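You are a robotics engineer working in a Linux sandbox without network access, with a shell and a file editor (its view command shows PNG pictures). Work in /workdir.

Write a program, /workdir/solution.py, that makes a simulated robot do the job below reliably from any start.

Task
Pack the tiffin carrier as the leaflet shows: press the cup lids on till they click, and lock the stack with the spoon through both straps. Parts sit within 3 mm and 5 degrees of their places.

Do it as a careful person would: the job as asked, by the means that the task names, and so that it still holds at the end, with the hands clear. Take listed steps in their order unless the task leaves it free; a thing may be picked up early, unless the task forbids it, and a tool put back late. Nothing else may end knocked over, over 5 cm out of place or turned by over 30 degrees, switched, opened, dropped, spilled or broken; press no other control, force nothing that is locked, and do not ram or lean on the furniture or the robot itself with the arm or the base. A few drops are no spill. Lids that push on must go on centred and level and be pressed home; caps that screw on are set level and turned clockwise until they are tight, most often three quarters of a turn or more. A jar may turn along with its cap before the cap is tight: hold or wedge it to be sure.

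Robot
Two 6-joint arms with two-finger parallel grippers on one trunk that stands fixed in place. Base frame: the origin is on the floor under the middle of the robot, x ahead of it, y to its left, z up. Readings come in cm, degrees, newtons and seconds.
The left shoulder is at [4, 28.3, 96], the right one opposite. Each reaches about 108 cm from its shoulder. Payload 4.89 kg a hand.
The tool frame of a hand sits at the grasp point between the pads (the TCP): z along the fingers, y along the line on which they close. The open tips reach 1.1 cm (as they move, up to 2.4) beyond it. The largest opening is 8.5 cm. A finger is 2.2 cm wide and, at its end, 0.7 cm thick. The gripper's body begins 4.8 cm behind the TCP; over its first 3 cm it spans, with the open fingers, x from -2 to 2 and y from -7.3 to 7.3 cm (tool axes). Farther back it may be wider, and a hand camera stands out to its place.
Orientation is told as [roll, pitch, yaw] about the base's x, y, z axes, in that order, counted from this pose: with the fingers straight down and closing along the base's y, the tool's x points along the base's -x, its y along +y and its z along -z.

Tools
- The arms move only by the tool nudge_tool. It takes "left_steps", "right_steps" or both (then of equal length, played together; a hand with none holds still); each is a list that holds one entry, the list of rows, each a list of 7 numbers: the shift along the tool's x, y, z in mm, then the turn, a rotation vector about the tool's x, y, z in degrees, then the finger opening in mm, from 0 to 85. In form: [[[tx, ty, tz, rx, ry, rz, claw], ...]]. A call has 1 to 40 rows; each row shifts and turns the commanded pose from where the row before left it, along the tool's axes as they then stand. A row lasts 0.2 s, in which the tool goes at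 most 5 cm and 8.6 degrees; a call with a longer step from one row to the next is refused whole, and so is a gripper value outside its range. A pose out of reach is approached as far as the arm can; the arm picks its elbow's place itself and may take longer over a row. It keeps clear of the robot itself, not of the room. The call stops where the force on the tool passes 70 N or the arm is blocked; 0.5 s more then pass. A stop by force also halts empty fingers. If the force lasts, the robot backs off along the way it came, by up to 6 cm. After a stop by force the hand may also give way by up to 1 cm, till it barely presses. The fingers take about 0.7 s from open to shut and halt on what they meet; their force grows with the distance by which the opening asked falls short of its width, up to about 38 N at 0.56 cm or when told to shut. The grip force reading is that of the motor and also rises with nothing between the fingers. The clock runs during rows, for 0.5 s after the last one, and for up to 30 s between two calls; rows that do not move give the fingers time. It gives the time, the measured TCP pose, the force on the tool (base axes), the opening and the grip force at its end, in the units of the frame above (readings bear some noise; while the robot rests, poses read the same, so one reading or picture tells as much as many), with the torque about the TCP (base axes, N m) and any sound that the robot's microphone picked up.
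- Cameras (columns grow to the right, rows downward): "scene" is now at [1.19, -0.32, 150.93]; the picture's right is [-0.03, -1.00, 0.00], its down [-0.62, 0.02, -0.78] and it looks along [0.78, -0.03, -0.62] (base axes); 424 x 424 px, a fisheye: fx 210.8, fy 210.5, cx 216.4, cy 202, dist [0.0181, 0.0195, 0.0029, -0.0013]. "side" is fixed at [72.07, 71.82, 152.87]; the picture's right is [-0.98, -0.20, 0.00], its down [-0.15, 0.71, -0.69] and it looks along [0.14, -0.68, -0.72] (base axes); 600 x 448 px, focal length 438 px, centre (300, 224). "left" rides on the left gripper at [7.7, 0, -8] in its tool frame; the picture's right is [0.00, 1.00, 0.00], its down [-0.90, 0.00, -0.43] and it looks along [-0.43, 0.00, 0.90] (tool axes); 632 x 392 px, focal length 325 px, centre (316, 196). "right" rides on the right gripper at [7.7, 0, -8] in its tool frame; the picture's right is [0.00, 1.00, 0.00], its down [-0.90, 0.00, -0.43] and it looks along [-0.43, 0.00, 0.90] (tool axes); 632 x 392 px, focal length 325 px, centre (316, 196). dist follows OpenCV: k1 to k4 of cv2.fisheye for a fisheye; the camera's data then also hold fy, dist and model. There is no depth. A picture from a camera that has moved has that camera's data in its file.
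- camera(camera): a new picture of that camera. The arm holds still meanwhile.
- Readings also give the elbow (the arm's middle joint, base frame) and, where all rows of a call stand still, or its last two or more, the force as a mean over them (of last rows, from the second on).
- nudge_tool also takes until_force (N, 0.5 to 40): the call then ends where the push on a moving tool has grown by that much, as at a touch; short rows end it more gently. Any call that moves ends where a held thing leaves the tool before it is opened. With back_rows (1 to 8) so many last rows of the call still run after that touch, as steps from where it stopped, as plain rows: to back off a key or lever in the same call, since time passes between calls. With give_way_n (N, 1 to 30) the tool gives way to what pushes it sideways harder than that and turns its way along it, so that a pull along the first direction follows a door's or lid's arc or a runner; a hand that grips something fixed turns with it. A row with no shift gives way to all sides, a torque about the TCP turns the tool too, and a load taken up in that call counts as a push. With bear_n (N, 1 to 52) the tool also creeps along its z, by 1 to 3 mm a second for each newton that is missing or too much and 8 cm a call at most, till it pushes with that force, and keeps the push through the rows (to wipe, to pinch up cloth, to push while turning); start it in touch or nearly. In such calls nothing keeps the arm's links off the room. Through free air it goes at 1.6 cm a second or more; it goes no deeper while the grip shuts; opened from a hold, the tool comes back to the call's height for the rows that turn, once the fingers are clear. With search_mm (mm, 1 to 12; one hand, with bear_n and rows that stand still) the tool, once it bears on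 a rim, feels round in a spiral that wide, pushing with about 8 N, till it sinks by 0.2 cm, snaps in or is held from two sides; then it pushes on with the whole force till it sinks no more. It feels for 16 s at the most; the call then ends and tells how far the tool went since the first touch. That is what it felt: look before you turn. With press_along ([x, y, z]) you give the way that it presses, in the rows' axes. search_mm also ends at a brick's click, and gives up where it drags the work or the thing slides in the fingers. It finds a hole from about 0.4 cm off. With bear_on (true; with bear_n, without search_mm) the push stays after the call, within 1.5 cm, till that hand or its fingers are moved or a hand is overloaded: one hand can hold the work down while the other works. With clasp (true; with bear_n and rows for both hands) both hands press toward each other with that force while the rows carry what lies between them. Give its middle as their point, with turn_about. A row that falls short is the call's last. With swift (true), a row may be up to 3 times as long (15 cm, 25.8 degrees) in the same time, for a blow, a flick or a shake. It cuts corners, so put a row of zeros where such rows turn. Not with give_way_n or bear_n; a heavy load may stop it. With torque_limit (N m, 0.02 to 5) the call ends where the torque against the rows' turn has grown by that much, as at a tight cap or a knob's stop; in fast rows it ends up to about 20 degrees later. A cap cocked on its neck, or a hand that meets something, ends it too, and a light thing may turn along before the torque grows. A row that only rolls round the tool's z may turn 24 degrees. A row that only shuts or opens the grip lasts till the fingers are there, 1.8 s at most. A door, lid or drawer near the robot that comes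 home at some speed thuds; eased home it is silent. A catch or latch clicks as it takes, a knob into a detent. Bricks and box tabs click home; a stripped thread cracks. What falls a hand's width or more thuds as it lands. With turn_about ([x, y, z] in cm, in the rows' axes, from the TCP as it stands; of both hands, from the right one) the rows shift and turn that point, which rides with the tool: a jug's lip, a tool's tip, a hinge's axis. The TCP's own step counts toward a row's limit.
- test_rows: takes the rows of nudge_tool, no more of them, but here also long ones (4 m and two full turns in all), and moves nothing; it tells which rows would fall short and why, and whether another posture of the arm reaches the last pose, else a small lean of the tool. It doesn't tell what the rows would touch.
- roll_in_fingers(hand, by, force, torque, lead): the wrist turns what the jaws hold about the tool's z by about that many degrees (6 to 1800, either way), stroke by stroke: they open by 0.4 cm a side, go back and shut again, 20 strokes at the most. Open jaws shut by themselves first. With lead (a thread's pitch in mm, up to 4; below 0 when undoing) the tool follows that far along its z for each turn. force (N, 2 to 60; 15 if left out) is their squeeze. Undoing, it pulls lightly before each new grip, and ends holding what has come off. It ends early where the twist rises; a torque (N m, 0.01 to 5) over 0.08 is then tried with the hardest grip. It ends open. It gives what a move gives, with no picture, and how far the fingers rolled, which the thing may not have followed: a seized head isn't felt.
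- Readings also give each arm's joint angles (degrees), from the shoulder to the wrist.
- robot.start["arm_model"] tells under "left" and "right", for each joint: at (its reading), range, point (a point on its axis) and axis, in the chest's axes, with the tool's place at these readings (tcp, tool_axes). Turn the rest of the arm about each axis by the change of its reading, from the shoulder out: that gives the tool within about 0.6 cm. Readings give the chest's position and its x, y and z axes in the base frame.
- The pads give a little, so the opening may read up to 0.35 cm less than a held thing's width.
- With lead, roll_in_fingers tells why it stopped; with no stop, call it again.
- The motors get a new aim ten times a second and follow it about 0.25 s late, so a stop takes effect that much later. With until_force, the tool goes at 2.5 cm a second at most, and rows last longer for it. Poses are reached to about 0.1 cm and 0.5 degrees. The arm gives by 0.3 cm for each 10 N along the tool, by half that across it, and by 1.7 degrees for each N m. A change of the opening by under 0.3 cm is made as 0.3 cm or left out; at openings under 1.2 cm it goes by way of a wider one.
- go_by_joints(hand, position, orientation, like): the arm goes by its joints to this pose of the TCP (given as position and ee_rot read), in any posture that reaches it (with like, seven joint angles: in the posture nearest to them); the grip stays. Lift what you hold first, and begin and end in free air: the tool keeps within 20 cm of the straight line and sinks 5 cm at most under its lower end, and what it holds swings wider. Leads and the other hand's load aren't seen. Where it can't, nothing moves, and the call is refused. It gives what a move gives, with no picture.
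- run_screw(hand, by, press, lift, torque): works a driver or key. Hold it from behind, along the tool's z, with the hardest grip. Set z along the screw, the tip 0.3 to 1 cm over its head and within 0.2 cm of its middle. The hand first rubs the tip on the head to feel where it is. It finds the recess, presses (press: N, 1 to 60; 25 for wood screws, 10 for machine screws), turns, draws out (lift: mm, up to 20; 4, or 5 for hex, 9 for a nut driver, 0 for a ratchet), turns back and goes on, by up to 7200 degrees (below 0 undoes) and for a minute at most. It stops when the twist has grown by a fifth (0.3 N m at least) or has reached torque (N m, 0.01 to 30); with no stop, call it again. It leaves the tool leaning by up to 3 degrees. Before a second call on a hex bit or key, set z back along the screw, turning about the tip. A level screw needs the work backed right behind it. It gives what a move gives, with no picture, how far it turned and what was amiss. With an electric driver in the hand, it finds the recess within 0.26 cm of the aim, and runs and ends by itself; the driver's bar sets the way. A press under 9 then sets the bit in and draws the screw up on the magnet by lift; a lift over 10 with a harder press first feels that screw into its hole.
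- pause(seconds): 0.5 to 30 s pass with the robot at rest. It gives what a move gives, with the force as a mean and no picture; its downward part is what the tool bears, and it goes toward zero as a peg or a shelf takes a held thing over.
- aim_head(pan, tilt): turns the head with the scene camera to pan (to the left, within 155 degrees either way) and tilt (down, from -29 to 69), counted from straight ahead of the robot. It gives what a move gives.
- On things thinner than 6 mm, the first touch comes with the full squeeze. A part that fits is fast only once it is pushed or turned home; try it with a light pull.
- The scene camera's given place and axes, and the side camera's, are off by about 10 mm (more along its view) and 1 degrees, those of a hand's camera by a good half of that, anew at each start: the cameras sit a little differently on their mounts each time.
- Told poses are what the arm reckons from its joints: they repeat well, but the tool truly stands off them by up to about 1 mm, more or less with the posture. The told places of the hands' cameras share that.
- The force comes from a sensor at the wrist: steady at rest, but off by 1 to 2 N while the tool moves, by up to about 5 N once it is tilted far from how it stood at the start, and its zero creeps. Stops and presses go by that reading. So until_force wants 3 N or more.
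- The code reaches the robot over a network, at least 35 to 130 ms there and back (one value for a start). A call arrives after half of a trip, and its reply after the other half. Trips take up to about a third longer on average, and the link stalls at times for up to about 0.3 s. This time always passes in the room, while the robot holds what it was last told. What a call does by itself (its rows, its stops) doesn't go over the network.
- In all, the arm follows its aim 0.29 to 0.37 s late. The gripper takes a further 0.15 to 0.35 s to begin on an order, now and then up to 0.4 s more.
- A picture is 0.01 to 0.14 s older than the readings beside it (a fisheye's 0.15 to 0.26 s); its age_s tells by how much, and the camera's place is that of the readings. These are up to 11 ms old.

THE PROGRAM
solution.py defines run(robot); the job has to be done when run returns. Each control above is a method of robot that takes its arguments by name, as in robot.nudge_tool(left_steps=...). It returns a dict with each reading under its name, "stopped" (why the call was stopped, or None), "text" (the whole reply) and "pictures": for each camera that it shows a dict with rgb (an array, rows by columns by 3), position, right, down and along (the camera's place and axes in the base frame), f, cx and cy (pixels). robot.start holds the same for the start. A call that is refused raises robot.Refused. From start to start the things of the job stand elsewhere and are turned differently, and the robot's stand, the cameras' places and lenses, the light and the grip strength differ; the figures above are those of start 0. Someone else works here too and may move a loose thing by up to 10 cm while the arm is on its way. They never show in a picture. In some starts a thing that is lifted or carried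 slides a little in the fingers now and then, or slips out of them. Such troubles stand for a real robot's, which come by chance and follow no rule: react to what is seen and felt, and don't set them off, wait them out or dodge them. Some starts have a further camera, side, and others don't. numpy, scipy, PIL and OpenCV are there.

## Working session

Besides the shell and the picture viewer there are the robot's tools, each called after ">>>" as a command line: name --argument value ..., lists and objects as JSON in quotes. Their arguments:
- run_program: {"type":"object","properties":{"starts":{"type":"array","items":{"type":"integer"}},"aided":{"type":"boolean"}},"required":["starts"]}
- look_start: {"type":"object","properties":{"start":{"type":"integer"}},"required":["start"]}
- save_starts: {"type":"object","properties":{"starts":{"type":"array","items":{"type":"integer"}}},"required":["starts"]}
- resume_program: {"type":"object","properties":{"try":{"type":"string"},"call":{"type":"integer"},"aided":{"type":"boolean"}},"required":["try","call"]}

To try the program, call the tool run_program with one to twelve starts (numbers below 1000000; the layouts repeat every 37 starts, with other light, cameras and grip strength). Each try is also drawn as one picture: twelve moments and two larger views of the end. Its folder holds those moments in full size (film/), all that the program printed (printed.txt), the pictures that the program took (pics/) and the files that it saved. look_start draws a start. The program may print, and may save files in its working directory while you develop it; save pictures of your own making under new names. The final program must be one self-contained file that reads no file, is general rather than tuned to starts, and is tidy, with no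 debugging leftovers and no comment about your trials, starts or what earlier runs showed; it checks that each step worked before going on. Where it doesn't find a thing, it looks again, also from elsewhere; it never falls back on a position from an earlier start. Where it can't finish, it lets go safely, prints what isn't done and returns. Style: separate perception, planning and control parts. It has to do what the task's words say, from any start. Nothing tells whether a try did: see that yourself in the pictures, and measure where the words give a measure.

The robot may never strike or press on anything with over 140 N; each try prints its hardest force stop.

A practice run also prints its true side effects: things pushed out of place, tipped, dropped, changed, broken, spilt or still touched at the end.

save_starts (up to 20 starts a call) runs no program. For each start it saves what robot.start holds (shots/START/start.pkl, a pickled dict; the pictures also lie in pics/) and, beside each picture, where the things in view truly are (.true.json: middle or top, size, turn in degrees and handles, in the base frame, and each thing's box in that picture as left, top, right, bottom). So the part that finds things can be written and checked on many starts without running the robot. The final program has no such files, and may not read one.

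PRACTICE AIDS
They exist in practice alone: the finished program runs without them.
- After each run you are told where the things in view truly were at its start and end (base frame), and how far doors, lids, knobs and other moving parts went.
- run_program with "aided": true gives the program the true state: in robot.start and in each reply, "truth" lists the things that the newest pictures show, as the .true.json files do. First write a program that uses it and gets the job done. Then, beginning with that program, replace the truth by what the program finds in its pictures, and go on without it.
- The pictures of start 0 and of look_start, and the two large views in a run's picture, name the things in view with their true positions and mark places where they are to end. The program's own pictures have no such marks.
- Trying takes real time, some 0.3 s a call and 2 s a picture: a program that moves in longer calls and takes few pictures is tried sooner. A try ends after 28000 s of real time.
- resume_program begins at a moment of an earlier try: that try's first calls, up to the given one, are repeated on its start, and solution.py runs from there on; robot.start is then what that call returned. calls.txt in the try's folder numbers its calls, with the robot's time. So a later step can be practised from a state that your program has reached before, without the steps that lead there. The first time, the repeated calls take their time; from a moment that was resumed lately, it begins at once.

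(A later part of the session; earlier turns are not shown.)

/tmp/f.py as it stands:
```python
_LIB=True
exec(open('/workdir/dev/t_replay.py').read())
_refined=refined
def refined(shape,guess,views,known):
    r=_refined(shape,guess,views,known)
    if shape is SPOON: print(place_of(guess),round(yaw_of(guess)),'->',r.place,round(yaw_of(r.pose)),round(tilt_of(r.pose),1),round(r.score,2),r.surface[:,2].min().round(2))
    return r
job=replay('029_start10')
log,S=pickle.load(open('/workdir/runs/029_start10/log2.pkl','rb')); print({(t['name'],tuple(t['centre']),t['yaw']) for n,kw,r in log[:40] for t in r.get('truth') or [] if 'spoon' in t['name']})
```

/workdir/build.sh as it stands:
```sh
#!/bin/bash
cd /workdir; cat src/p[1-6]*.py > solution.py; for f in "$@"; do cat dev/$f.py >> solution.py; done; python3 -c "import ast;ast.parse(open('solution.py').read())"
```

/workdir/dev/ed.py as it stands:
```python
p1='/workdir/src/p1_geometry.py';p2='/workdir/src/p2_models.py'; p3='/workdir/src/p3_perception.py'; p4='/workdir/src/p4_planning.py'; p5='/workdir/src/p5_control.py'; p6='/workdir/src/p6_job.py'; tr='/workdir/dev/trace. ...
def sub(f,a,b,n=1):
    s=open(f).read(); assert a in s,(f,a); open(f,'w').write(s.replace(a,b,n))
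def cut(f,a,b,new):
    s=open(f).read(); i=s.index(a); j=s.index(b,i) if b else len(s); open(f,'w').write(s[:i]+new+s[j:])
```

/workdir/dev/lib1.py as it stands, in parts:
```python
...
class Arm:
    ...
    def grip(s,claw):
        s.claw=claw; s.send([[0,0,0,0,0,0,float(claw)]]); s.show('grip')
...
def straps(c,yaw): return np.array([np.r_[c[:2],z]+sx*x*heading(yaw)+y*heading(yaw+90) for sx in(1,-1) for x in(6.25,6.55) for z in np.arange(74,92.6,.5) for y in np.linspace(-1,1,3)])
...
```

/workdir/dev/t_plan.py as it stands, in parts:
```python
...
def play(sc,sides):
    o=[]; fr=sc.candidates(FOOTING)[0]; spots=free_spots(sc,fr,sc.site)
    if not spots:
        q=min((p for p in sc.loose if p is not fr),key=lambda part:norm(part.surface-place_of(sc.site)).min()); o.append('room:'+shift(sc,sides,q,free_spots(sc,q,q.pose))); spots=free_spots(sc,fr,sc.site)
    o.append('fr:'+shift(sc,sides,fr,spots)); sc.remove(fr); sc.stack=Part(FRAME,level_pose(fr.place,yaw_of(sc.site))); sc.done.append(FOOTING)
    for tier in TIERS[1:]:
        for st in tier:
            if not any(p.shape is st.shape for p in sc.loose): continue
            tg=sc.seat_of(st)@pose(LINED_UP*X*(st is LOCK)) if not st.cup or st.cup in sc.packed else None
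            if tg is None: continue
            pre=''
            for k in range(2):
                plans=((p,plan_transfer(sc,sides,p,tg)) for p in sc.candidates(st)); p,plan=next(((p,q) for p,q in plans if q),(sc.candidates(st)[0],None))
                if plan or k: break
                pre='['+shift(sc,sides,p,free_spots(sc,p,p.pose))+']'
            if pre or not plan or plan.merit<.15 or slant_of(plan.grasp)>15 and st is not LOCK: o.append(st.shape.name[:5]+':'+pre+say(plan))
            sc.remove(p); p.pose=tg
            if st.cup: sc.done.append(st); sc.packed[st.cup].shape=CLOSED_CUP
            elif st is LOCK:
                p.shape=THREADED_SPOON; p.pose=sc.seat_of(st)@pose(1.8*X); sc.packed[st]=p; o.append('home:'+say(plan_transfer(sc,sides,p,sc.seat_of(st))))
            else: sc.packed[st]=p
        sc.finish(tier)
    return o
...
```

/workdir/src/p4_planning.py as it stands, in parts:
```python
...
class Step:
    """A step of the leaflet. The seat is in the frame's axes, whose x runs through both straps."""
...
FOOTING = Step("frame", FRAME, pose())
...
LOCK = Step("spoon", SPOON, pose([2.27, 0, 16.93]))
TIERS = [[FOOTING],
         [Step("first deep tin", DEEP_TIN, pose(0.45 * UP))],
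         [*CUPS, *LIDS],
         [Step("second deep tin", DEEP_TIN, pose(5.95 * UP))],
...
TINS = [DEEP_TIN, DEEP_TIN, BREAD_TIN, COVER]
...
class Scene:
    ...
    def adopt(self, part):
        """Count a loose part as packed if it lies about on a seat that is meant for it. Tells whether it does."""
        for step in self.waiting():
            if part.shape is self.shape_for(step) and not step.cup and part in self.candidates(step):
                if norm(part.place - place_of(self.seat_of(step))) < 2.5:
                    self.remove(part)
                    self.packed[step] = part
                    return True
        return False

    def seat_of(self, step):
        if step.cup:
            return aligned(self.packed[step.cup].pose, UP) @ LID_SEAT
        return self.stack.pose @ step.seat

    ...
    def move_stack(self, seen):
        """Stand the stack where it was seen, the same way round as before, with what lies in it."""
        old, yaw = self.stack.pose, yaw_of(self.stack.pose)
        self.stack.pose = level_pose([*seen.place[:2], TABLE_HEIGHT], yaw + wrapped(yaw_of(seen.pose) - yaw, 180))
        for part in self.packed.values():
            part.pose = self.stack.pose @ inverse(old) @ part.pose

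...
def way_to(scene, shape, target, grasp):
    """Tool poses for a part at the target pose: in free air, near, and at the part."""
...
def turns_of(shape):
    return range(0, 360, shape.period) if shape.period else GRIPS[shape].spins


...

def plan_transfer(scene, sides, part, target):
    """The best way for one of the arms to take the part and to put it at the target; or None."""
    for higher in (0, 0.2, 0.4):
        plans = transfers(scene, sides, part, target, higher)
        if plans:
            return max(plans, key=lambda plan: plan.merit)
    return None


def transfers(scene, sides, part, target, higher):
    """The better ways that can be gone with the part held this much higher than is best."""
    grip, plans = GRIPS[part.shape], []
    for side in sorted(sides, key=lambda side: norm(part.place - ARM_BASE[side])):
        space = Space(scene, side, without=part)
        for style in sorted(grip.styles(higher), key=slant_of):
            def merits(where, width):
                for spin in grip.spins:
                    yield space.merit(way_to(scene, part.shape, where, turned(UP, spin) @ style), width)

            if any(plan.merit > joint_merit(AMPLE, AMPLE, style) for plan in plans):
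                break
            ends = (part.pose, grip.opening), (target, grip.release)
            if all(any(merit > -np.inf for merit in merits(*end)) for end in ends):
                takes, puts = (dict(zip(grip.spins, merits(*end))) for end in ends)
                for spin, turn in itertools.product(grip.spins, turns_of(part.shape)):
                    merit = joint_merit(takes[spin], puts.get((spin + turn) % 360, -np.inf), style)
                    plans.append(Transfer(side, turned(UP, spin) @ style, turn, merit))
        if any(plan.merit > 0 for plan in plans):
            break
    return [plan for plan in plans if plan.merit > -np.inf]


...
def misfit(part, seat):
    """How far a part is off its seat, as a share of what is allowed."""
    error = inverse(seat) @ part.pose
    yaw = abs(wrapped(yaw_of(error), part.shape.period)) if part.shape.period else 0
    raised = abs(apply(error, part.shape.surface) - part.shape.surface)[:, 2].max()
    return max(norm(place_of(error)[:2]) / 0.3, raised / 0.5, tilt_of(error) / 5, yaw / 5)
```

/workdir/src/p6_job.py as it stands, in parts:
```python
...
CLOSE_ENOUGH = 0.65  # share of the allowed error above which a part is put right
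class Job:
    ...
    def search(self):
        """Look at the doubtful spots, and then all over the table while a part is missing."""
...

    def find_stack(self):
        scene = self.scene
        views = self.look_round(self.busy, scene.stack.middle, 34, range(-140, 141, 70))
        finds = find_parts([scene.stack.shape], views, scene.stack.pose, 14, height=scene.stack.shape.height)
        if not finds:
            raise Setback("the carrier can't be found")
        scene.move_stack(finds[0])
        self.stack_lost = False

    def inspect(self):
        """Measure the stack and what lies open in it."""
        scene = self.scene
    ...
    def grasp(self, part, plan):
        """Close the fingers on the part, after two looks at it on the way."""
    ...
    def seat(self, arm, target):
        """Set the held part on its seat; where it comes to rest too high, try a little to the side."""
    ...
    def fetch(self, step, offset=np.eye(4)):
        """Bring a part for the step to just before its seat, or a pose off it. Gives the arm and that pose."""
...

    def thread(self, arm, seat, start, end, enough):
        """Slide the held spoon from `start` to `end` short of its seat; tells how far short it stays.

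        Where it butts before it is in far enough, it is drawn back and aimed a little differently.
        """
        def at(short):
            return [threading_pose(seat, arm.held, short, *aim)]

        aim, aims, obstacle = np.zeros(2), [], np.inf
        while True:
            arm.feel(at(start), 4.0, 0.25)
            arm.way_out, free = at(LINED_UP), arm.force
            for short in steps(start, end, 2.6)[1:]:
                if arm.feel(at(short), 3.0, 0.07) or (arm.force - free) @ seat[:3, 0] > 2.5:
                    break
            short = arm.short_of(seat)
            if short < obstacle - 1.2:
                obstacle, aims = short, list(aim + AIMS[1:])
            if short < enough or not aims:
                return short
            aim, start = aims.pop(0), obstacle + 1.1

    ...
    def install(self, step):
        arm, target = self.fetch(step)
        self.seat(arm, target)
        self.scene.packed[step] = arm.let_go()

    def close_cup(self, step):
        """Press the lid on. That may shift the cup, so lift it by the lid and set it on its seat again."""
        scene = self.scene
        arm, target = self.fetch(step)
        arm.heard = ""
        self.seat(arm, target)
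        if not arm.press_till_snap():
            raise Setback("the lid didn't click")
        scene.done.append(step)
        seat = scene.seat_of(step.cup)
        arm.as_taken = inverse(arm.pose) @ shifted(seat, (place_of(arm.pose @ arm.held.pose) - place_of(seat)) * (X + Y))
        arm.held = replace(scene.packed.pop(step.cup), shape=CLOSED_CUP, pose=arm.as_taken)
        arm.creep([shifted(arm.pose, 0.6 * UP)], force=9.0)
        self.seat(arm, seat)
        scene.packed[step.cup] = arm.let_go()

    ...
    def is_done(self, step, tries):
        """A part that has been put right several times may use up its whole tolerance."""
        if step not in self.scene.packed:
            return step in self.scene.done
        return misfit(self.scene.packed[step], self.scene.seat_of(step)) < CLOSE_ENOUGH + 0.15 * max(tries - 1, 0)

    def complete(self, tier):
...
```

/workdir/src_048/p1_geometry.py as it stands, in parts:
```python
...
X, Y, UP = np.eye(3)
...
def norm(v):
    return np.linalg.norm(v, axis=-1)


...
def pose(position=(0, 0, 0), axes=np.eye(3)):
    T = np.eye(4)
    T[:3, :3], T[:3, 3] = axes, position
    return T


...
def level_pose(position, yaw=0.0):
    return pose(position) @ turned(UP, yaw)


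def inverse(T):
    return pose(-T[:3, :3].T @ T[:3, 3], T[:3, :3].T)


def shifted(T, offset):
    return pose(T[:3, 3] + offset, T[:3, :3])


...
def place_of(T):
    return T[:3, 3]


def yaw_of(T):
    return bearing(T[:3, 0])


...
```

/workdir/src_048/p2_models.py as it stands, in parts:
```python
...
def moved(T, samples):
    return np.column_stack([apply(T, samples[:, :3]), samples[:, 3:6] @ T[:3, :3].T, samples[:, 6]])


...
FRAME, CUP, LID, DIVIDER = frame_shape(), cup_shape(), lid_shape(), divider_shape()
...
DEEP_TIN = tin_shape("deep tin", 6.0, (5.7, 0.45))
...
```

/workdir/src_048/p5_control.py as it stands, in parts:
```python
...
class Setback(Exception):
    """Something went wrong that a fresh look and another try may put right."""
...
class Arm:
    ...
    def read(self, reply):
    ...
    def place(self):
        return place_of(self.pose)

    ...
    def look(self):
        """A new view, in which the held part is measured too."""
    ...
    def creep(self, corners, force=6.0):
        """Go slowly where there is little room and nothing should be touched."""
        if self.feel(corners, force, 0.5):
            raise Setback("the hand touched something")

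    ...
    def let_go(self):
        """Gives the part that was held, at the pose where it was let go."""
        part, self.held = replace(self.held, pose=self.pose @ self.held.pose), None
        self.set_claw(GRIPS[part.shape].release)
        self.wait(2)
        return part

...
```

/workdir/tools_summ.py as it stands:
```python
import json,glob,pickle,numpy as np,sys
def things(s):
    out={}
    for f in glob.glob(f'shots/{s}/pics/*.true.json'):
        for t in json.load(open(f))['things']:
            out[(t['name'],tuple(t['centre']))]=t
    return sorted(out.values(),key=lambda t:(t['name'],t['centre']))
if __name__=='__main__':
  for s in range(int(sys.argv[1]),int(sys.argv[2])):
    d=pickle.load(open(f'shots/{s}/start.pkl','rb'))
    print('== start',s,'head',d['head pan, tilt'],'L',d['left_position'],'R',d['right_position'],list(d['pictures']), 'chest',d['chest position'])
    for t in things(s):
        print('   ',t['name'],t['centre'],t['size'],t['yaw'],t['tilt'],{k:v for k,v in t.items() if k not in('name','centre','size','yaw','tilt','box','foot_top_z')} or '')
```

```bash
cd /workdir; cp -r src src_051; cat > /tmp/e1.py <<'E'
exec(open('/workdir/dev/ed.py').read())
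sub(p4,'''TIERS = [[FOOTING],
         [Step("first deep tin", DEEP_TIN, pose(0.45 * UP))],
''','''TIERS = [[FOOTING, Step("first deep tin", DEEP_TIN, pose(0.45 * UP))],
''')
sub(p4,'''                if norm(part.place - place_of(self.seat_of(step))) < 2.5:''','''                if norm((part.place - place_of(self.seat_of(step)))[:2]) < 2.5:''')
sub(p4,'''"""Count a loose part as packed if it lies about on a seat that is meant for it. Tells whether it does."""''','''"""Count a loose part as packed if it lies over a seat that is meant for it. Tells whether it does."""''')
sub(p4,'''def plan_transfer(scene, sides, part, target):
    """The best way for one of the arms to take the part and to put it at the target; or None."""
    for higher in (0, 0.2, 0.4):
        plans = transfers(scene, sides, part, target, higher)
''','''def plan_transfer(scene, sides, part, target, turns=None):
    """The best way for one of the arms to take the part and to put it at the target; or None."""
    for higher in (0, 0.2, 0.4):
        plans = transfers(scene, sides, part, target, turns or turns_of(part.shape), higher)
''')
sub(p4,'def transfers(scene, sides, part, target, higher):','def transfers(scene, sides, part, target, turns, higher):')
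sub(p4,'itertools.product(grip.spins, turns_of(part.shape)):','itertools.product(grip.spins, turns):')
sub(p6,'''    def find_stack(self):
        scene = self.scene
''','''    def find_stack(self):
        """Look for a stack that has been moved. If it is still the bare frame, that is to be set up anew."""
        scene = self.scene
''')
sub(p6,'''        scene.move_stack(finds[0])
        self.stack_lost = False
''','''        scene.move_stack(finds[0])
        self.stack_lost = False
        if scene.done == [FOOTING] and not scene.packed:
            scene.loose, scene.stack, scene.done = [*scene.loose, scene.stack], None, []
''')
sub(p6,'''    def thread(self, arm, seat, start, end, enough):''','''    def loosen(self, step):
        """Hold a tin that sits badly level over its seat. Lifted right out, it might catch on the straps."""
        scene, tin = self.scene, self.scene.packed[step]
        target = level_pose(place_of(scene.seat_of(step)), yaw_of(tin.pose))
        plan = plan_transfer(scene, self.ready, tin, target, turns=[0])
        if plan is None:
            raise Setback(f"the hands can't get at the {tin.shape.name}")
        arm = self.grasp(tin, plan)
        arm.way_out = way_to(scene, tin.shape, target, plan.grasp)[1::-1]
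        arm.creep([shifted(target, (tin.place[2] + 1 - place_of(target)[2]) * UP) @ plan.grasp], force=9.0)
        arm.look()
        return arm, target

    def thread(self, arm, seat, start, end, enough):''')
sub(p6,'''        arm, target = self.fetch(step)
        self.seat(arm, target)
        self.scene.packed[step] = arm.let_go()
''','''        arm, target = self.loosen(step) if step.shape in TINS and step in self.scene.packed else self.fetch(step)
        self.seat(arm, target)
        self.scene.packed[step] = arm.let_go()
''')
sub(p6,'''        """A part that has been put right several times may use up its whole tolerance."""
        if step not in self.scene.packed:
            return step in self.scene.done
        return misfit(self.scene.packed[step], self.scene.seat_of(step)) < CLOSE_ENOUGH + 0.15 * max(tries - 1, 0)
''','''        """A part that has been put right several times may be farther off, and so may a cup that is still open."""
        if step not in self.scene.packed:
            return step in self.scene.done
        part = self.scene.packed[step]
        allowed = CLOSE_ENOUGH + 0.15 * max(tries - 1, 0) + 0.5 * (part.shape is CUP)
        return misfit(part, self.scene.seat_of(step)) < allowed
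''')
sub(p6,'''        arm.as_taken = inverse(arm.pose) @ shifted(seat, (place_of(arm.pose @ arm.held.pose) - place_of(seat)) * (X + Y))
''','''        aside = (place_of(arm.pose @ arm.held.pose) - place_of(seat)) * (X + Y)
        arm.as_taken = inverse(arm.pose) @ shifted(seat, aside)
''')
E
python3 /tmp/e1.py; sed -i 's/    for tier in TIERS\[1:\]:/    for tier in TIERS:/; s/            if not any(p.shape is st.shape for p in sc.loose): continue/            if st is FOOTING or not any(p.shape is st.shape for p in sc.loose): continue/' dev/t_plan.py; cat dev/resume.sh; cat dev/stop4.py; grep -n "" runs/051_start109/calls.txt | sed -n 340,343p;  grep -n "" runs/051_start104/calls.txt | sed -n 54,58p
```

```text
#!/bin/bash
# resume.sh "RUN:CALL RUN:CALL ..." [extra dev files]: build with the states that the runs had at those calls
cd /workdir; r=$1; shift 1; ./build.sh trace "$@"
python3 - $r >> solution.py <<'P'
import sys,pickle
D={}
for a in sys.argv[1:]:
    run,c,*c0=a.split(':'); c=int(c); c0=int(c0[0]) if c0 else c; log,S=pickle.load(open(f'/workdir/runs/{run}/log2.pkl','rb'))
    t=[r['time_s'] for _,_,r in log[:c+1] if 'time_s' in r][-1]
    D[float(t)]=[s[1] for s in S if s[0]==c0][-1]
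print('_RESUMES='+repr(D))
P
_N=[0]
def _cnt(j,r,m):
    _N[0]+=1
    if _N[0]>=_MAXSTOCK: raise Unfinished('dev stop')
_MAXSTOCK=6
_wrap(Job,'take_stock',after=_cnt)
340:340 824.9 s nudge_tool
341:341 825.0 s camera
342:342 827.8 s nudge_tool
343:343 831.5 s nudge_tool
54:54 114.7 s nudge_tool
55:55 116.1 s nudge_tool
56:56 117.2 s nudge_tool
57:57 120.0 s nudge_tool
58:58 123.5 s nudge_tool
```

```bash
cd /workdir; dev/resume.sh "051_start104:40 051_start109:341" stop4; python3 -c "import ast;ast.parse(open('solution.py').read())"
```

```text
(no output)
```

>>> resume_program --try "051_start104" --call 40 --aided true

```text
start 104: the program ran to its end; ended at 142 s after 36 calls; force stops 0; side effects: none; picture: runs/052_start104/film.png
truly, at the start (base frame, cm): tiffin frame middle [89.5, 3.0, 83.2], turned 92.0 degrees; deep tiffin tin middle [70.3, 16.7, 78.6], turned -30.0 degrees; tiffin cover middle [74.3, 39.9, 76.6], turned 22.0 degrees; flatbread tin middle [93.9, 45.3, 77.4], turned 122.0 degrees; relish cup middle [69.6, -15.8, 77.1], turned 92.0 degrees; tiffin divider middle [89.0, -34.9, 77.4], turned 2.0 degrees; fried dumpling middle [85.3, -21.2, 77.4], turned 30.0 degrees; relish cup middle [69.9, -23.6, 77.1], turned 92.0 degrees; deep tiffin tin middle [94.1, 24.7, 78.6], turned 4.0 degrees; fried dumpling middle [78.1, -40.9, 77.4], turned -121.0 degrees; tiffin handle middle [91.3, -20.0, 79.1], turned -88.0 degrees; relish cup middle [70.2, -30.0, 77.1], turned -174.0 degrees; fried dumpling middle [85.0, -28.3, 77.4], turned 172.0 degrees; locking spoon middle [97.2, -23.3, 76.7], turned -88.0 degrees; relish cup lid middle [79.4, -13.1, 76.7], turned 166.0 degrees; relish cup lid middle [77.6, -23.3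, 76.7], turned 92.0 degrees
truly, at the end (base frame, cm): tiffin frame middle [82.2, -2.4, 83.2], turned 84.0 degrees; deep tiffin tin middle [70.3, 16.7, 78.6], turned -30.0 degrees; tiffin cover middle [74.3, 39.9, 76.6], turned 22.0 degrees; flatbread tin middle [93.9, 45.3, 77.4], turned 122.0 degrees; relish cup middle [69.6, -15.8, 77.1], turned 92.0 degrees; tiffin divider middle [89.0, -34.9, 77.4], turned 2.0 degrees; fried dumpling middle [85.3, -21.2, 77.4], turned 30.0 degrees; relish cup middle [69.9, -23.6, 77.1], turned 92.0 degrees; deep tiffin tin middle [94.1, 24.7, 78.6], turned 4.0 degrees; fried dumpling middle [78.1, -40.9, 77.4], turned -121.0 degrees; tiffin handle middle [91.3, -20.0, 79.1], turned -88.0 degrees; relish cup middle [70.2, -30.0, 77.1], turned -174.0 degrees; fried dumpling middle [85.0, -28.3, 77.4], turned 172.0 degrees; locking spoon middle [97.2, -23.3, 76.7], turned -88.0 degrees; relish cup lid middle [79.4, -13.1, 76.7], turned 166.0 degrees; relish cup lid middle [77.6, -23.3, 76.7], turned 92.0 degrees
Setback: the carrier isn't where it was.
Traceback (most recent call last):
```

>>> resume_program --try "051_start109" --call 341 --aided true

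```text
start 109: the program ran to its end; ended at 1134 s after 138 calls; force stops 0; side effects: none; picture: runs/053_start109/film.png
truly, at the start (base frame, cm): tiffin frame middle [86.7, -12.8, 83.2], turned 163.0 degrees; deep tiffin tin middle [65.3, 5.9, 78.6], turned 33.0 degrees; tiffin cover middle [67.7, 32.9, 76.4], turned -174.0 degrees; flatbread tin middle [87.3, 33.5, 77.3], turned 171.0 degrees; relish cup middle [64.6, -29.4, 77.1], turned 90.0 degrees; tiffin divider middle [83.4, -49.1, 77.4], turned 0.0 degrees; fried dumpling middle [79.5, -33.6, 77.4], turned -54.0 degrees; relish cup middle [64.6, -37.2, 77.1], turned 90.0 degrees; deep tiffin tin middle [82.8, 11.8, 78.6], turned 4.0 degrees; fried dumpling middle [64.7, -53.0, 77.4], turned -156.0 degrees; tiffin handle middle [86.1, -34.3, 79.1], turned -90.0 degrees; relish cup middle [64.7, -45.0, 77.1], turned 90.0 degrees; fried dumpling middle [72.7, -53.9, 77.4], turned -51.0 degrees; locking spoon middle [91.9, -37.7, 76.7], turned -90.0 degrees; relish cup lid middle [72.3, -29.4, 76.7], turned 90.0 degrees; relish cup lid middle [72.3, -37.2, 76.7], turned 90.0 degrees
truly, at the end (base frame, cm): tiffin frame middle [69.2, -11.9, 83.2], turned 90.0 degrees; deep tiffin tin middle [69.2, -12.0, 77.4], turned -19.0 degrees; tiffin cover middle [67.7, 32.9, 76.4], turned -174.0 degrees; flatbread tin middle [87.3, 33.5, 77.3], turned 171.0 degrees; relish cup middle [72.2, -12.0, 76.4], turned 68.0 degrees; tiffin divider middle [68.6, -10.8, 82.2], turned 31.0 degrees; fried dumpling middle [65.9, -12.0, 82.2], turned -52.0 degrees; relish cup middle [67.6, -9.4, 76.4], turned 61.0 degrees; deep tiffin tin middle [69.2, -12.0, 82.9], turned -48.0 degrees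; fried dumpling middle [70.8, -14.9, 82.2], turned 166.0 degrees; tiffin handle middle [86.1, -34.3, 79.1], turned -90.0 degrees; relish cup middle [67.7, -14.6, 76.4], turned 167.0 degrees; fried dumpling middle [70.9, -9.1, 82.2], turned 30.0 degrees; locking spoon middle [91.9, -37.7, 76.7], turned -90.0 degrees; relish cup lid middle [72.2, -12.0, 78.6], turned 135.0 degrees; relish cup lid middle [67.6, -9.4, 78.6], turned 33.0 degrees
Stopped: dev stop. Not done: divider, dumpling 1, dumpling 2, dumpling 3, flatbread tin, cover, handle, spoon
```

```bash
cd /workdir; tail -16 runs/052_start104/out.txt | cut -c1-170; head -16 runs/053_start109/out.txt | cut -c1-170
```

```text
    self.find_stack()
    ~~~~~~~~~~~~~~~^^
  File "solution.py", line 2205, in g
    if after: after(s,r,m,*a,**k)
              ~~~~~^^^^^^^^^^^^^^
  File "solution.py", line 2246, in <lambda>
    _wrap(Job,'find_stack',after=lambda j,r,m:_say('FOUND STACK',_err(j.scene.stack)))
                                                                 ~~~~^^^^^^^^^^^^^^^
  File "solution.py", line 2195, in _err
    t=_true(part); s=f'{part.shape.name} s{part.score:.2f} tilt {tilt_of(part.pose):.1f}'
  File "solution.py", line 2188, in _true
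    c=[t for t in (truth or _R.truth) if t['name']==_NAMES.get(part.shape.name)]
                                                               ^^^^^^^^^^
AttributeError: 'NoneType' object has no attribute 'shape'

[36] END t=24 cpu=2 sim=142
[6]    stack 3 stack s0.53 tilt 0.0/0 err [-0.07  0.01  0.08] yaw 0.6
[6]   SEAT second deep tin s0.64 off [ 0.08 -0.03  0.2 ] tilt 0.9 yaw -0.0 misfit 0.59 true [ 0.2 -0.   0. ] 0
[6]   stock
[6]   stock
[6] PICK divider [ 83.44 -50.45  75.6 ] right slant 0 merit 1.68 t=4 sim=834
[13]    follow 2 True divider s0.54 tilt 0.0/0 err [ 0.06 -0.06  0.  ] yaw 0.7 raw s0.54 z 75.60 t 0.5
[21]    held divider s0.55 tilt 0.3/0 err [-0.07 -0.08  0.11] yaw -0.7 moved [-0.02 -0.01  0.    0.   -0.    0.2 ]
[21]    stack 1 stack s0.44 tilt 0.0/0 err [ 0.02 -0.11  0.13] yaw 0.6
[24]    held divider s0.57 tilt 0.1/0 err [-0.02 -0.06  0.04] yaw -0.2 moved [-0.01 -0.01  0.    0.   -0.   -0.09]
[24]    stack 2 stack s0.48 tilt 0.0/0 err [ 0.01 -0.08  0.15] yaw 0.6
[29]    lowered 0.10 miss [-0.01  0.    0.1 ] F [-0.8 -0.3  1.1] w 1.28
[39]    stack 3 stack s0.53 tilt 0.0/0 err [ 0.02 -0.05  0.14] yaw 0.5
[39]   SEAT divider s0.57 off [-0.03  0.02 -0.04] tilt 1.4 yaw 0.7 misfit 0.32 true [0.06 0.1  0.  ] 0
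[39]   stock
[39] PICK dumpling [ 64.66 -53.05  75.6 ] right slant 12 merit 0.37 t=35 sim=912
[44]    follow 2 True dumpling s0.64 tilt 0.0/0 err [-0.04 -0.02  0.  ] raw s0.64 z 75.64 t 0.0
```

```bash
cd /workdir; sed -i "s/_say('FOUND STACK',_err(j.scene.stack)))/_say('FOUND STACK',_err(j.scene.stack or j.scene.loose[-1])))/" dev/trace.py
cat > dev/reseat.py <<'E'
_isd=Job.is_done; _FORCED=set()
def _is_done(j,step,tries):
    if step in j.scene.packed and step.shape in TINS and step not in _FORCED:
        _FORCED.add(step); return False
    return _isd(j,step,tries)
Job.is_done=_is_done
E
dev/resume.sh "051_start104:40 051_start109:341" stop4 reseat
```

```text
(no output)
```

>>> resume_program --try "051_start104" --call 40 --aided true

```text
start 104: the program ran to its end; ended at 354 s after 134 calls; force stops 0; side effects: none; picture: runs/054_start104/film.png
truly, at the start (base frame, cm): tiffin frame middle [89.5, 3.0, 83.2], turned 92.0 degrees; deep tiffin tin middle [70.3, 16.7, 78.6], turned -30.0 degrees; tiffin cover middle [74.3, 39.9, 76.6], turned 22.0 degrees; flatbread tin middle [93.9, 45.3, 77.4], turned 122.0 degrees; relish cup middle [69.6, -15.8, 77.1], turned 92.0 degrees; tiffin divider middle [89.0, -34.9, 77.4], turned 2.0 degrees; fried dumpling middle [85.3, -21.2, 77.4], turned 30.0 degrees; relish cup middle [69.9, -23.6, 77.1], turned 92.0 degrees; deep tiffin tin middle [94.1, 24.7, 78.6], turned 4.0 degrees; fried dumpling middle [78.1, -40.9, 77.4], turned -121.0 degrees; tiffin handle middle [91.3, -20.0, 79.1], turned -88.0 degrees; relish cup middle [70.2, -30.0, 77.1], turned -174.0 degrees; fried dumpling middle [85.0, -28.3, 77.4], turned 172.0 degrees; locking spoon middle [97.2, -23.3, 76.7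], turned -88.0 degrees; relish cup lid middle [79.4, -13.1, 76.7], turned 166.0 degrees; relish cup lid middle [77.6, -23.3, 76.7], turned 92.0 degrees
truly, at the end (base frame, cm): tiffin frame middle [75.9, 0.5, 83.2], turned 89.0 degrees; deep tiffin tin middle [75.9, 0.4, 77.4], turned -100.0 degrees; tiffin cover middle [74.3, 39.9, 76.6], turned 22.0 degrees; flatbread tin middle [93.9, 45.3, 77.4], turned 122.0 degrees; relish cup middle [69.6, -15.8, 77.1], turned 92.0 degrees; tiffin divider middle [89.0, -34.9, 77.4], turned 2.0 degrees; fried dumpling middle [85.3, -21.2, 77.4], turned 30.0 degrees; relish cup middle [69.9, -23.6, 77.1], turned 92.0 degrees; deep tiffin tin middle [94.1, 24.7, 78.6], turned 4.0 degrees; fried dumpling middle [78.1, -40.9, 77.4], turned -121.0 degrees; tiffin handle middle [91.3, -20.0, 79.1], turned -88.0 degrees; relish cup middle [70.2, -30.0, 77.1], turned -174.0 degrees; fried dumpling middle [85.0, -28.3, 77.4], turned 172.0 degrees; locking spoon middle [97.2, -23.3, 76.7], turned -88.0 degrees; relish cup lid middle [79.4, -13.1, 76.7], turned 166.0 degrees; relish cup lid middle [77.6, -23.3, 76.7], turned 92.0 degrees
Setback: the carrier isn't where it was.
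Stopped: dev stop. Not done: green relish, red relish, yellow relish, lid of the green relish, lid of the red relish, lid of the yellow relish, second deep tin, divider, dumpling 1, dumpling 2, dumpling 3, flatbread tin, cover, handle, spoon
```

>>> resume_program --try "051_start109" --call 341 --aided true

```text
start 109: the program ran to its end; ended at 1148 s after 155 calls; force stops 0; side effects: none; picture: runs/055_start109/film.png
truly, at the start (base frame, cm): tiffin frame middle [86.7, -12.8, 83.2], turned 163.0 degrees; deep tiffin tin middle [65.3, 5.9, 78.6], turned 33.0 degrees; tiffin cover middle [67.7, 32.9, 76.4], turned -174.0 degrees; flatbread tin middle [87.3, 33.5, 77.3], turned 171.0 degrees; relish cup middle [64.6, -29.4, 77.1], turned 90.0 degrees; tiffin divider middle [83.4, -49.1, 77.4], turned 0.0 degrees; fried dumpling middle [79.5, -33.6, 77.4], turned -54.0 degrees; relish cup middle [64.6, -37.2, 77.1], turned 90.0 degrees; deep tiffin tin middle [82.8, 11.8, 78.6], turned 4.0 degrees; fried dumpling middle [64.7, -53.0, 77.4], turned -156.0 degrees; tiffin handle middle [86.1, -34.3, 79.1], turned -90.0 degrees; relish cup middle [64.7, -45.0, 77.1], turned 90.0 degrees; fried dumpling middle [72.7, -53.9, 77.4], turned -51.0 degrees; locking spoon middle [91.9, -37.7, 76.7], turned -90.0 degrees; relish cup lid middle [72.3, -29.4, 76.7], turned 90.0 degrees; relish cup lid middle [72.3, -37.2, 76.7], turned 90.0 degrees
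truly, at the end (base frame, cm): tiffin frame middle [69.2, -11.8, 83.2], turned 90.0 degrees; deep tiffin tin middle [69.1, -11.8, 77.4], turned -19.0 degrees; tiffin cover middle [67.7, 32.9, 76.4], turned -174.0 degrees; flatbread tin middle [87.3, 33.5, 77.3], turned 171.0 degrees; tiffin divider middle [68.4, -10.6, 82.2], turned 31.0 degrees; fried dumpling middle [79.5, -33.6, 77.4], turned -54.0 degrees; deep tiffin tin middle [69.0, -11.8, 82.9], turned -49.0 degrees; fried dumpling middle [70.7, -14.7, 82.2], turned 166.0 degrees; tiffin handle middle [86.1, -34.3, 79.1], turned -90.0 degrees; fried dumpling middle [70.7, -8.9, 82.2], turned 31.0 degrees; locking spoon middle [91.9, -37.7, 76.7], turned -90.0 degrees
Stopped: dev stop. Not done: divider, dumpling 1, dumpling 2, dumpling 3, flatbread tin, cover, handle, spoon
```

```bash
cd /workdir; grep -v "follow\|stack [12]" runs/054_start104/out.txt | head -40 | cut -c1-150; head -12 runs/055_start109/out.txt | cut -c1-170
```

```text
[0]   stock
[0] PICK frame [89.53  3.03 73.95] left slant 15 merit 1.52 t=0 sim=0
[11]    held frame s0.58 tilt 0.5/1 err [-0.14  0.12  0.11] yaw -0.4 moved [-0.02  0.09  0.   -0.    0.    0.59]
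[14]    lowered 0.03 miss [0.03 0.03 0.03] F [ 0.4 -0.3 -0.4] w 0.29
[25]    stack 3 frame s0.03 tilt 0.0 at [76.13  0.41 74.11]
Setback: the carrier isn't where it was.
[36] FOUND STACK frame s0.00 tilt 0.0/0 err [-0.11  0.18  0.05] yaw -0.2
[36] look over [78.55  2.8  98.65] []
[47]    now missing [] frame s0.63 tilt 0.0/0 err [-0.09  0.14  0.05] yaw -0.4
[47]   stock
[47] PICK frame [82.11 -2.46 74.  ] right slant 0 merit 1.61 t=30 sim=158
[60]    held frame s0.55 tilt 0.3/0 err [-0.01 -0.04  0.14] yaw 0.4 moved [-0.   -0.09  0.    0.    0.   -0.24]
[63]    lowered 0.01 miss [0.02 0.01 0.01] F [-0.3 -0.2 -1.7] w 0.29
[74]    stack 3 frame s0.64 tilt 0.0/0 err [-0.05 -0.01  0.05] yaw -0.1
[74]   stock
[74] PICK deep tin [70.26 16.83 75.6 ] left slant 0 merit 1.67 t=50 sim=213
[89]    held deep tin s0.63 tilt 0.2/0 err [-0.08  0.08  0.04] moved [ 0.01 -0.02  0.    0.    0.   -0.12]
[93]    held deep tin s0.64 tilt 0.2/0 err [-0.07  0.02 -0.02] moved [ 0.   -0.01  0.    0.    0.   -0.03]
[96]    lowered -0.02 miss [-0.01  0.02 -0.02] F [-0.2  0.6  2.9] w 0.36
[107]    stack 3 frame s0.51 tilt 0.0/0 err [-0.1   0.11  0.2 ] yaw 0.1
[107]   SEAT first deep tin s0.64 off [-0.05  0.01  0.15] tilt 0.4 yaw 0.0 misfit 0.38 true [0. 0. 0.] 0
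[107]   stock
[107] PICK deep tin [75.91  0.56 74.6 ] left slant 0 merit 1.67 t=78 sim=293
[117]    held deep tin s0.50 tilt 0.1/0 err [-0.09  0.14  0.3 ] moved [ 0.06 -0.02 -0.   -0.   -0.   -0.62]
[120]    lowered 0.24 miss [-0.04  0.01  0.24] F [ 0.6 -0.3  1. ] w 0.36
[131]    stack 3 frame s0.52 tilt 0.0/0 err [-0.03  0.05  0.19] yaw 0.3
[131]   SEAT first deep tin s0.63 off [ 0.05 -0.04  0.12] tilt 0.7 yaw -0.0 misfit 0.40 true [0.1 0.  0. ] 0
[131]   stock
[131]   stock
Stopped: dev stop. Not done: green relish, red relish, yellow relish, lid of the green relish, lid of the red relish, lid of the yellow relish, second
[134] END t=95 cpu=6 sim=354
[6]    stack 3 stack s0.52 tilt 0.0/0 err [-0.08  0.01  0.09] yaw 0.5
[6]   SEAT second deep tin s0.66 off [ 0.08 -0.04  0.22] tilt 1.1 yaw -0.0 misfit 0.67 true [ 0.2 -0.   0. ] 0
[6]   stock
[6] PICK deep tin [ 69.08 -11.98  80.17] right slant 0 merit 1.67 t=5 sim=834
[13]    follow 2 True deep tin s0.66 tilt 1.3/0 err [-0.07  0.07  0.24] raw s0.66 z 80.14 t 1.3
[18]    held deep tin s0.42 tilt 0.6/0 err [-0.07 -0.09  0.33] moved [ 0.05 -0.02 -0.    0.   -0.    0.55]
[21]    lowered 0.60 miss [ 0.04 -0.05  0.6 ] F [ 0.4 -0.9  0.6] w 0.43
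[23]    held deep tin s0.36 tilt 0.2/0 err [-0.07 -0.1   0.25] moved [ 0.01  0.   -0.    0.   -0.    0.12]
[26]    lowered 0.59 miss [-0.01 -0.01  0.59] F [ 0.1 -1.4  0.3] w 0.43
[28]    held deep tin s0.45 tilt 0.4/1 err [-0.02 -0.11  0.3 ] moved [-0.02  0.01 -0.    0.   -0.   -0.14]
[31]    lowered 0.28 miss [0.03 0.01 0.28] F [ 0.5 -0.3  0.7] w 0.43
[42]    stack 3 stack s0.52 tilt 0.0/0 err [-0.01 -0.    0.12] yaw 0.4
```

```bash
cd /workdir; cat > dev/t_low.py <<'E'
import glob,re,sys,collections,numpy as np
np.set_printoptions(precision=2,suppress=True,linewidth=200)
D=collections.defaultdict(list)
for b in sys.argv[1:]:
  for d in sorted(glob.glob(f'/workdir/runs/{b}_*')):
    L=open(d+'/out.txt').read().splitlines(); cur=None; hs=[]
    for l in L:
        if 'PICK' in l: cur=re.sub(r'.*PICK (.*?) \[.*',r'\1',l); hs=[]
        m=re.search(r'lowered (\S+)',l)
        if m: hs.append(float(m.group(1)))
        m=re.search(r'SEAT (.*?) s0.*off \[(.*?)\] tilt (\S+)',l)
        if m and hs and cur in m.group(1) and cur in('deep tin','flatbread tin','cover','handle','divider'):
            D[m.group(1)].append((hs,float(m.group(2).split()[2]),float(m.group(3)))); hs=[]
for k,v in D.items():
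    print(k); print('  last',np.sort([h[-1] for h,_,_ in v])); print('  seen',np.sort([z for _,z,_ in v])); print('  retries',[h for h,_,_ in v if len(h)>1])
E
python3 dev/t_low.py 048 051; grep -n "def tin\|DEEP_TIN\b.*=\|BREAD_TIN.*=\|COVER.*=\|^FRAME" -A4 src/p2_models.py | head -60
```

```text
first deep tin
  last [-0.07 -0.05 -0.05 -0.04 -0.04 -0.03 -0.03 -0.03 -0.02 -0.    0.01  0.01  0.01  0.02  0.02  0.03  0.04  0.04  0.04  0.04  0.06  0.23  0.24  0.25]
  seen [0.07 0.07 0.08 0.08 0.09 0.1  0.1  0.12 0.13 0.13 0.14 0.15 0.16 0.17 0.17 0.18 0.18 0.18 0.18 0.19 0.19 0.19 0.19 0.25]
  retries []
second deep tin
  last [-0.06 -0.05 -0.04 -0.04 -0.02 -0.01 -0.01 -0.01 -0.    0.    0.    0.01  0.01  0.01  0.01  0.02  0.02  0.03  0.04  0.07  0.14  0.29]
  seen [0.05 0.06 0.07 0.08 0.08 0.08 0.09 0.12 0.13 0.13 0.14 0.14 0.14 0.14 0.15 0.15 0.16 0.16 0.17 0.17 0.17 0.23]
  retries []
divider
  last [-0.14 -0.04 -0.03 -0.03 -0.02 -0.02 -0.02 -0.01 -0.01 -0.01  0.   -0.    0.01  0.01  0.01  0.01  0.02  0.02  0.04  0.04  0.07]
  seen [-0.09 -0.09 -0.07 -0.07 -0.06 -0.05 -0.04 -0.03 -0.02 -0.02 -0.02 -0.01 -0.01 -0.    0.    0.01  0.03  0.03  0.04  0.07  0.12]
  retries []
flatbread tin
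  last [-0.08 -0.08 -0.07 -0.04  0.02  0.02  0.02  0.03  0.03  0.03  0.04  0.04  0.06  0.11  0.15  0.16  0.2   0.23  0.37  0.42]
  seen [0.07 0.07 0.1  0.1  0.12 0.12 0.14 0.14 0.15 0.16 0.16 0.19 0.2  0.2  0.21 0.22 0.22 0.22 0.22 0.24]
  retries [[0.39, 0.38, 0.63, 0.35, 0.38, 0.42], [0.37, 0.41, 0.33, 0.61, 0.42, 0.37]]
cover
  last [-0.11 -0.08 -0.07 -0.06 -0.05 -0.04 -0.03 -0.03 -0.02 -0.02 -0.01  0.01  0.01  0.02  0.03  0.04  0.05  0.08  0.11  0.27]
  seen [-0.11 -0.04 -0.04 -0.04 -0.01 -0.   -0.    0.01  0.02  0.02  0.03  0.04  0.06  0.06  0.07  0.09  0.1   0.1   0.13  0.14]
  retries []
handle
  last [-0.06 -0.05 -0.05 -0.03 -0.02  0.02  0.02  0.02  0.03  0.04  0.04  0.04  0.04  0.05  0.06  0.06  0.08  0.09  0.09  0.2 ]
  seen [-0.1  -0.06 -0.06 -0.05 -0.05 -0.04 -0.03 -0.03 -0.02 -0.01  0.02  0.02  0.03  0.03  0.03  0.04  0.04  0.05  0.06  0.16]
  retries [[1.95, 1.96, 0.04], [1.33, 1.9, -0.05], [1.95, 1.92, -0.02], [0.51, 0.02]]
136:def tin_shape(name, height, floor):
137-    """An open tin with a rounded rim; floor is the radius and height of what is seen inside it."""
138-    edges = [bead(5.96, height - 0.14, 0.15), circle(*floor), circle(6.08, 0.5),
139-             outline(0.5 * UP, (height - 0.3) * UP, 6.08)]
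140-    return Shape(name, edges, [Ring(5.8, 6.1, 0.5, height - 0.14), Ring(5.9, 6.02, 0.5, height),
--
241:FRAME, CUP, LID, DIVIDER = frame_shape(), cup_shape(), lid_shape(), divider_shape()
242-DUMPLING, HANDLE = dumpling_shape(), handle_shape()
243-SPOON, THREADED_SPOON = spoon_shape("spoon", 0.58), spoon_shape("threaded spoon", 0.45)
244:DEEP_TIN = tin_shape("deep tin", 6.0, (5.7, 0.45))
245:BREAD_TIN = tin_shape("flatbread tin", 3.6, (5.56, 1.1))
246:COVER = tin_shape("cover", 2.0, (5.7, 0.45))
247-LID_SEAT = pose(2.55 * UP)
248-CLOSED_CUP = joined("closed cup", CUP, LID, LID_SEAT)
249-CUP_EDGES = [circle(2.35, 3), circle(2.04, 3), circle(2.04, 1.8), circle(2.35, 0.2), circle(2.15, 0),
250-             outline(0.2 * UP, 3 * UP, 2.35)]
```

```bash
cd /workdir; ./build.sh trace
```

```text
(no output)
```

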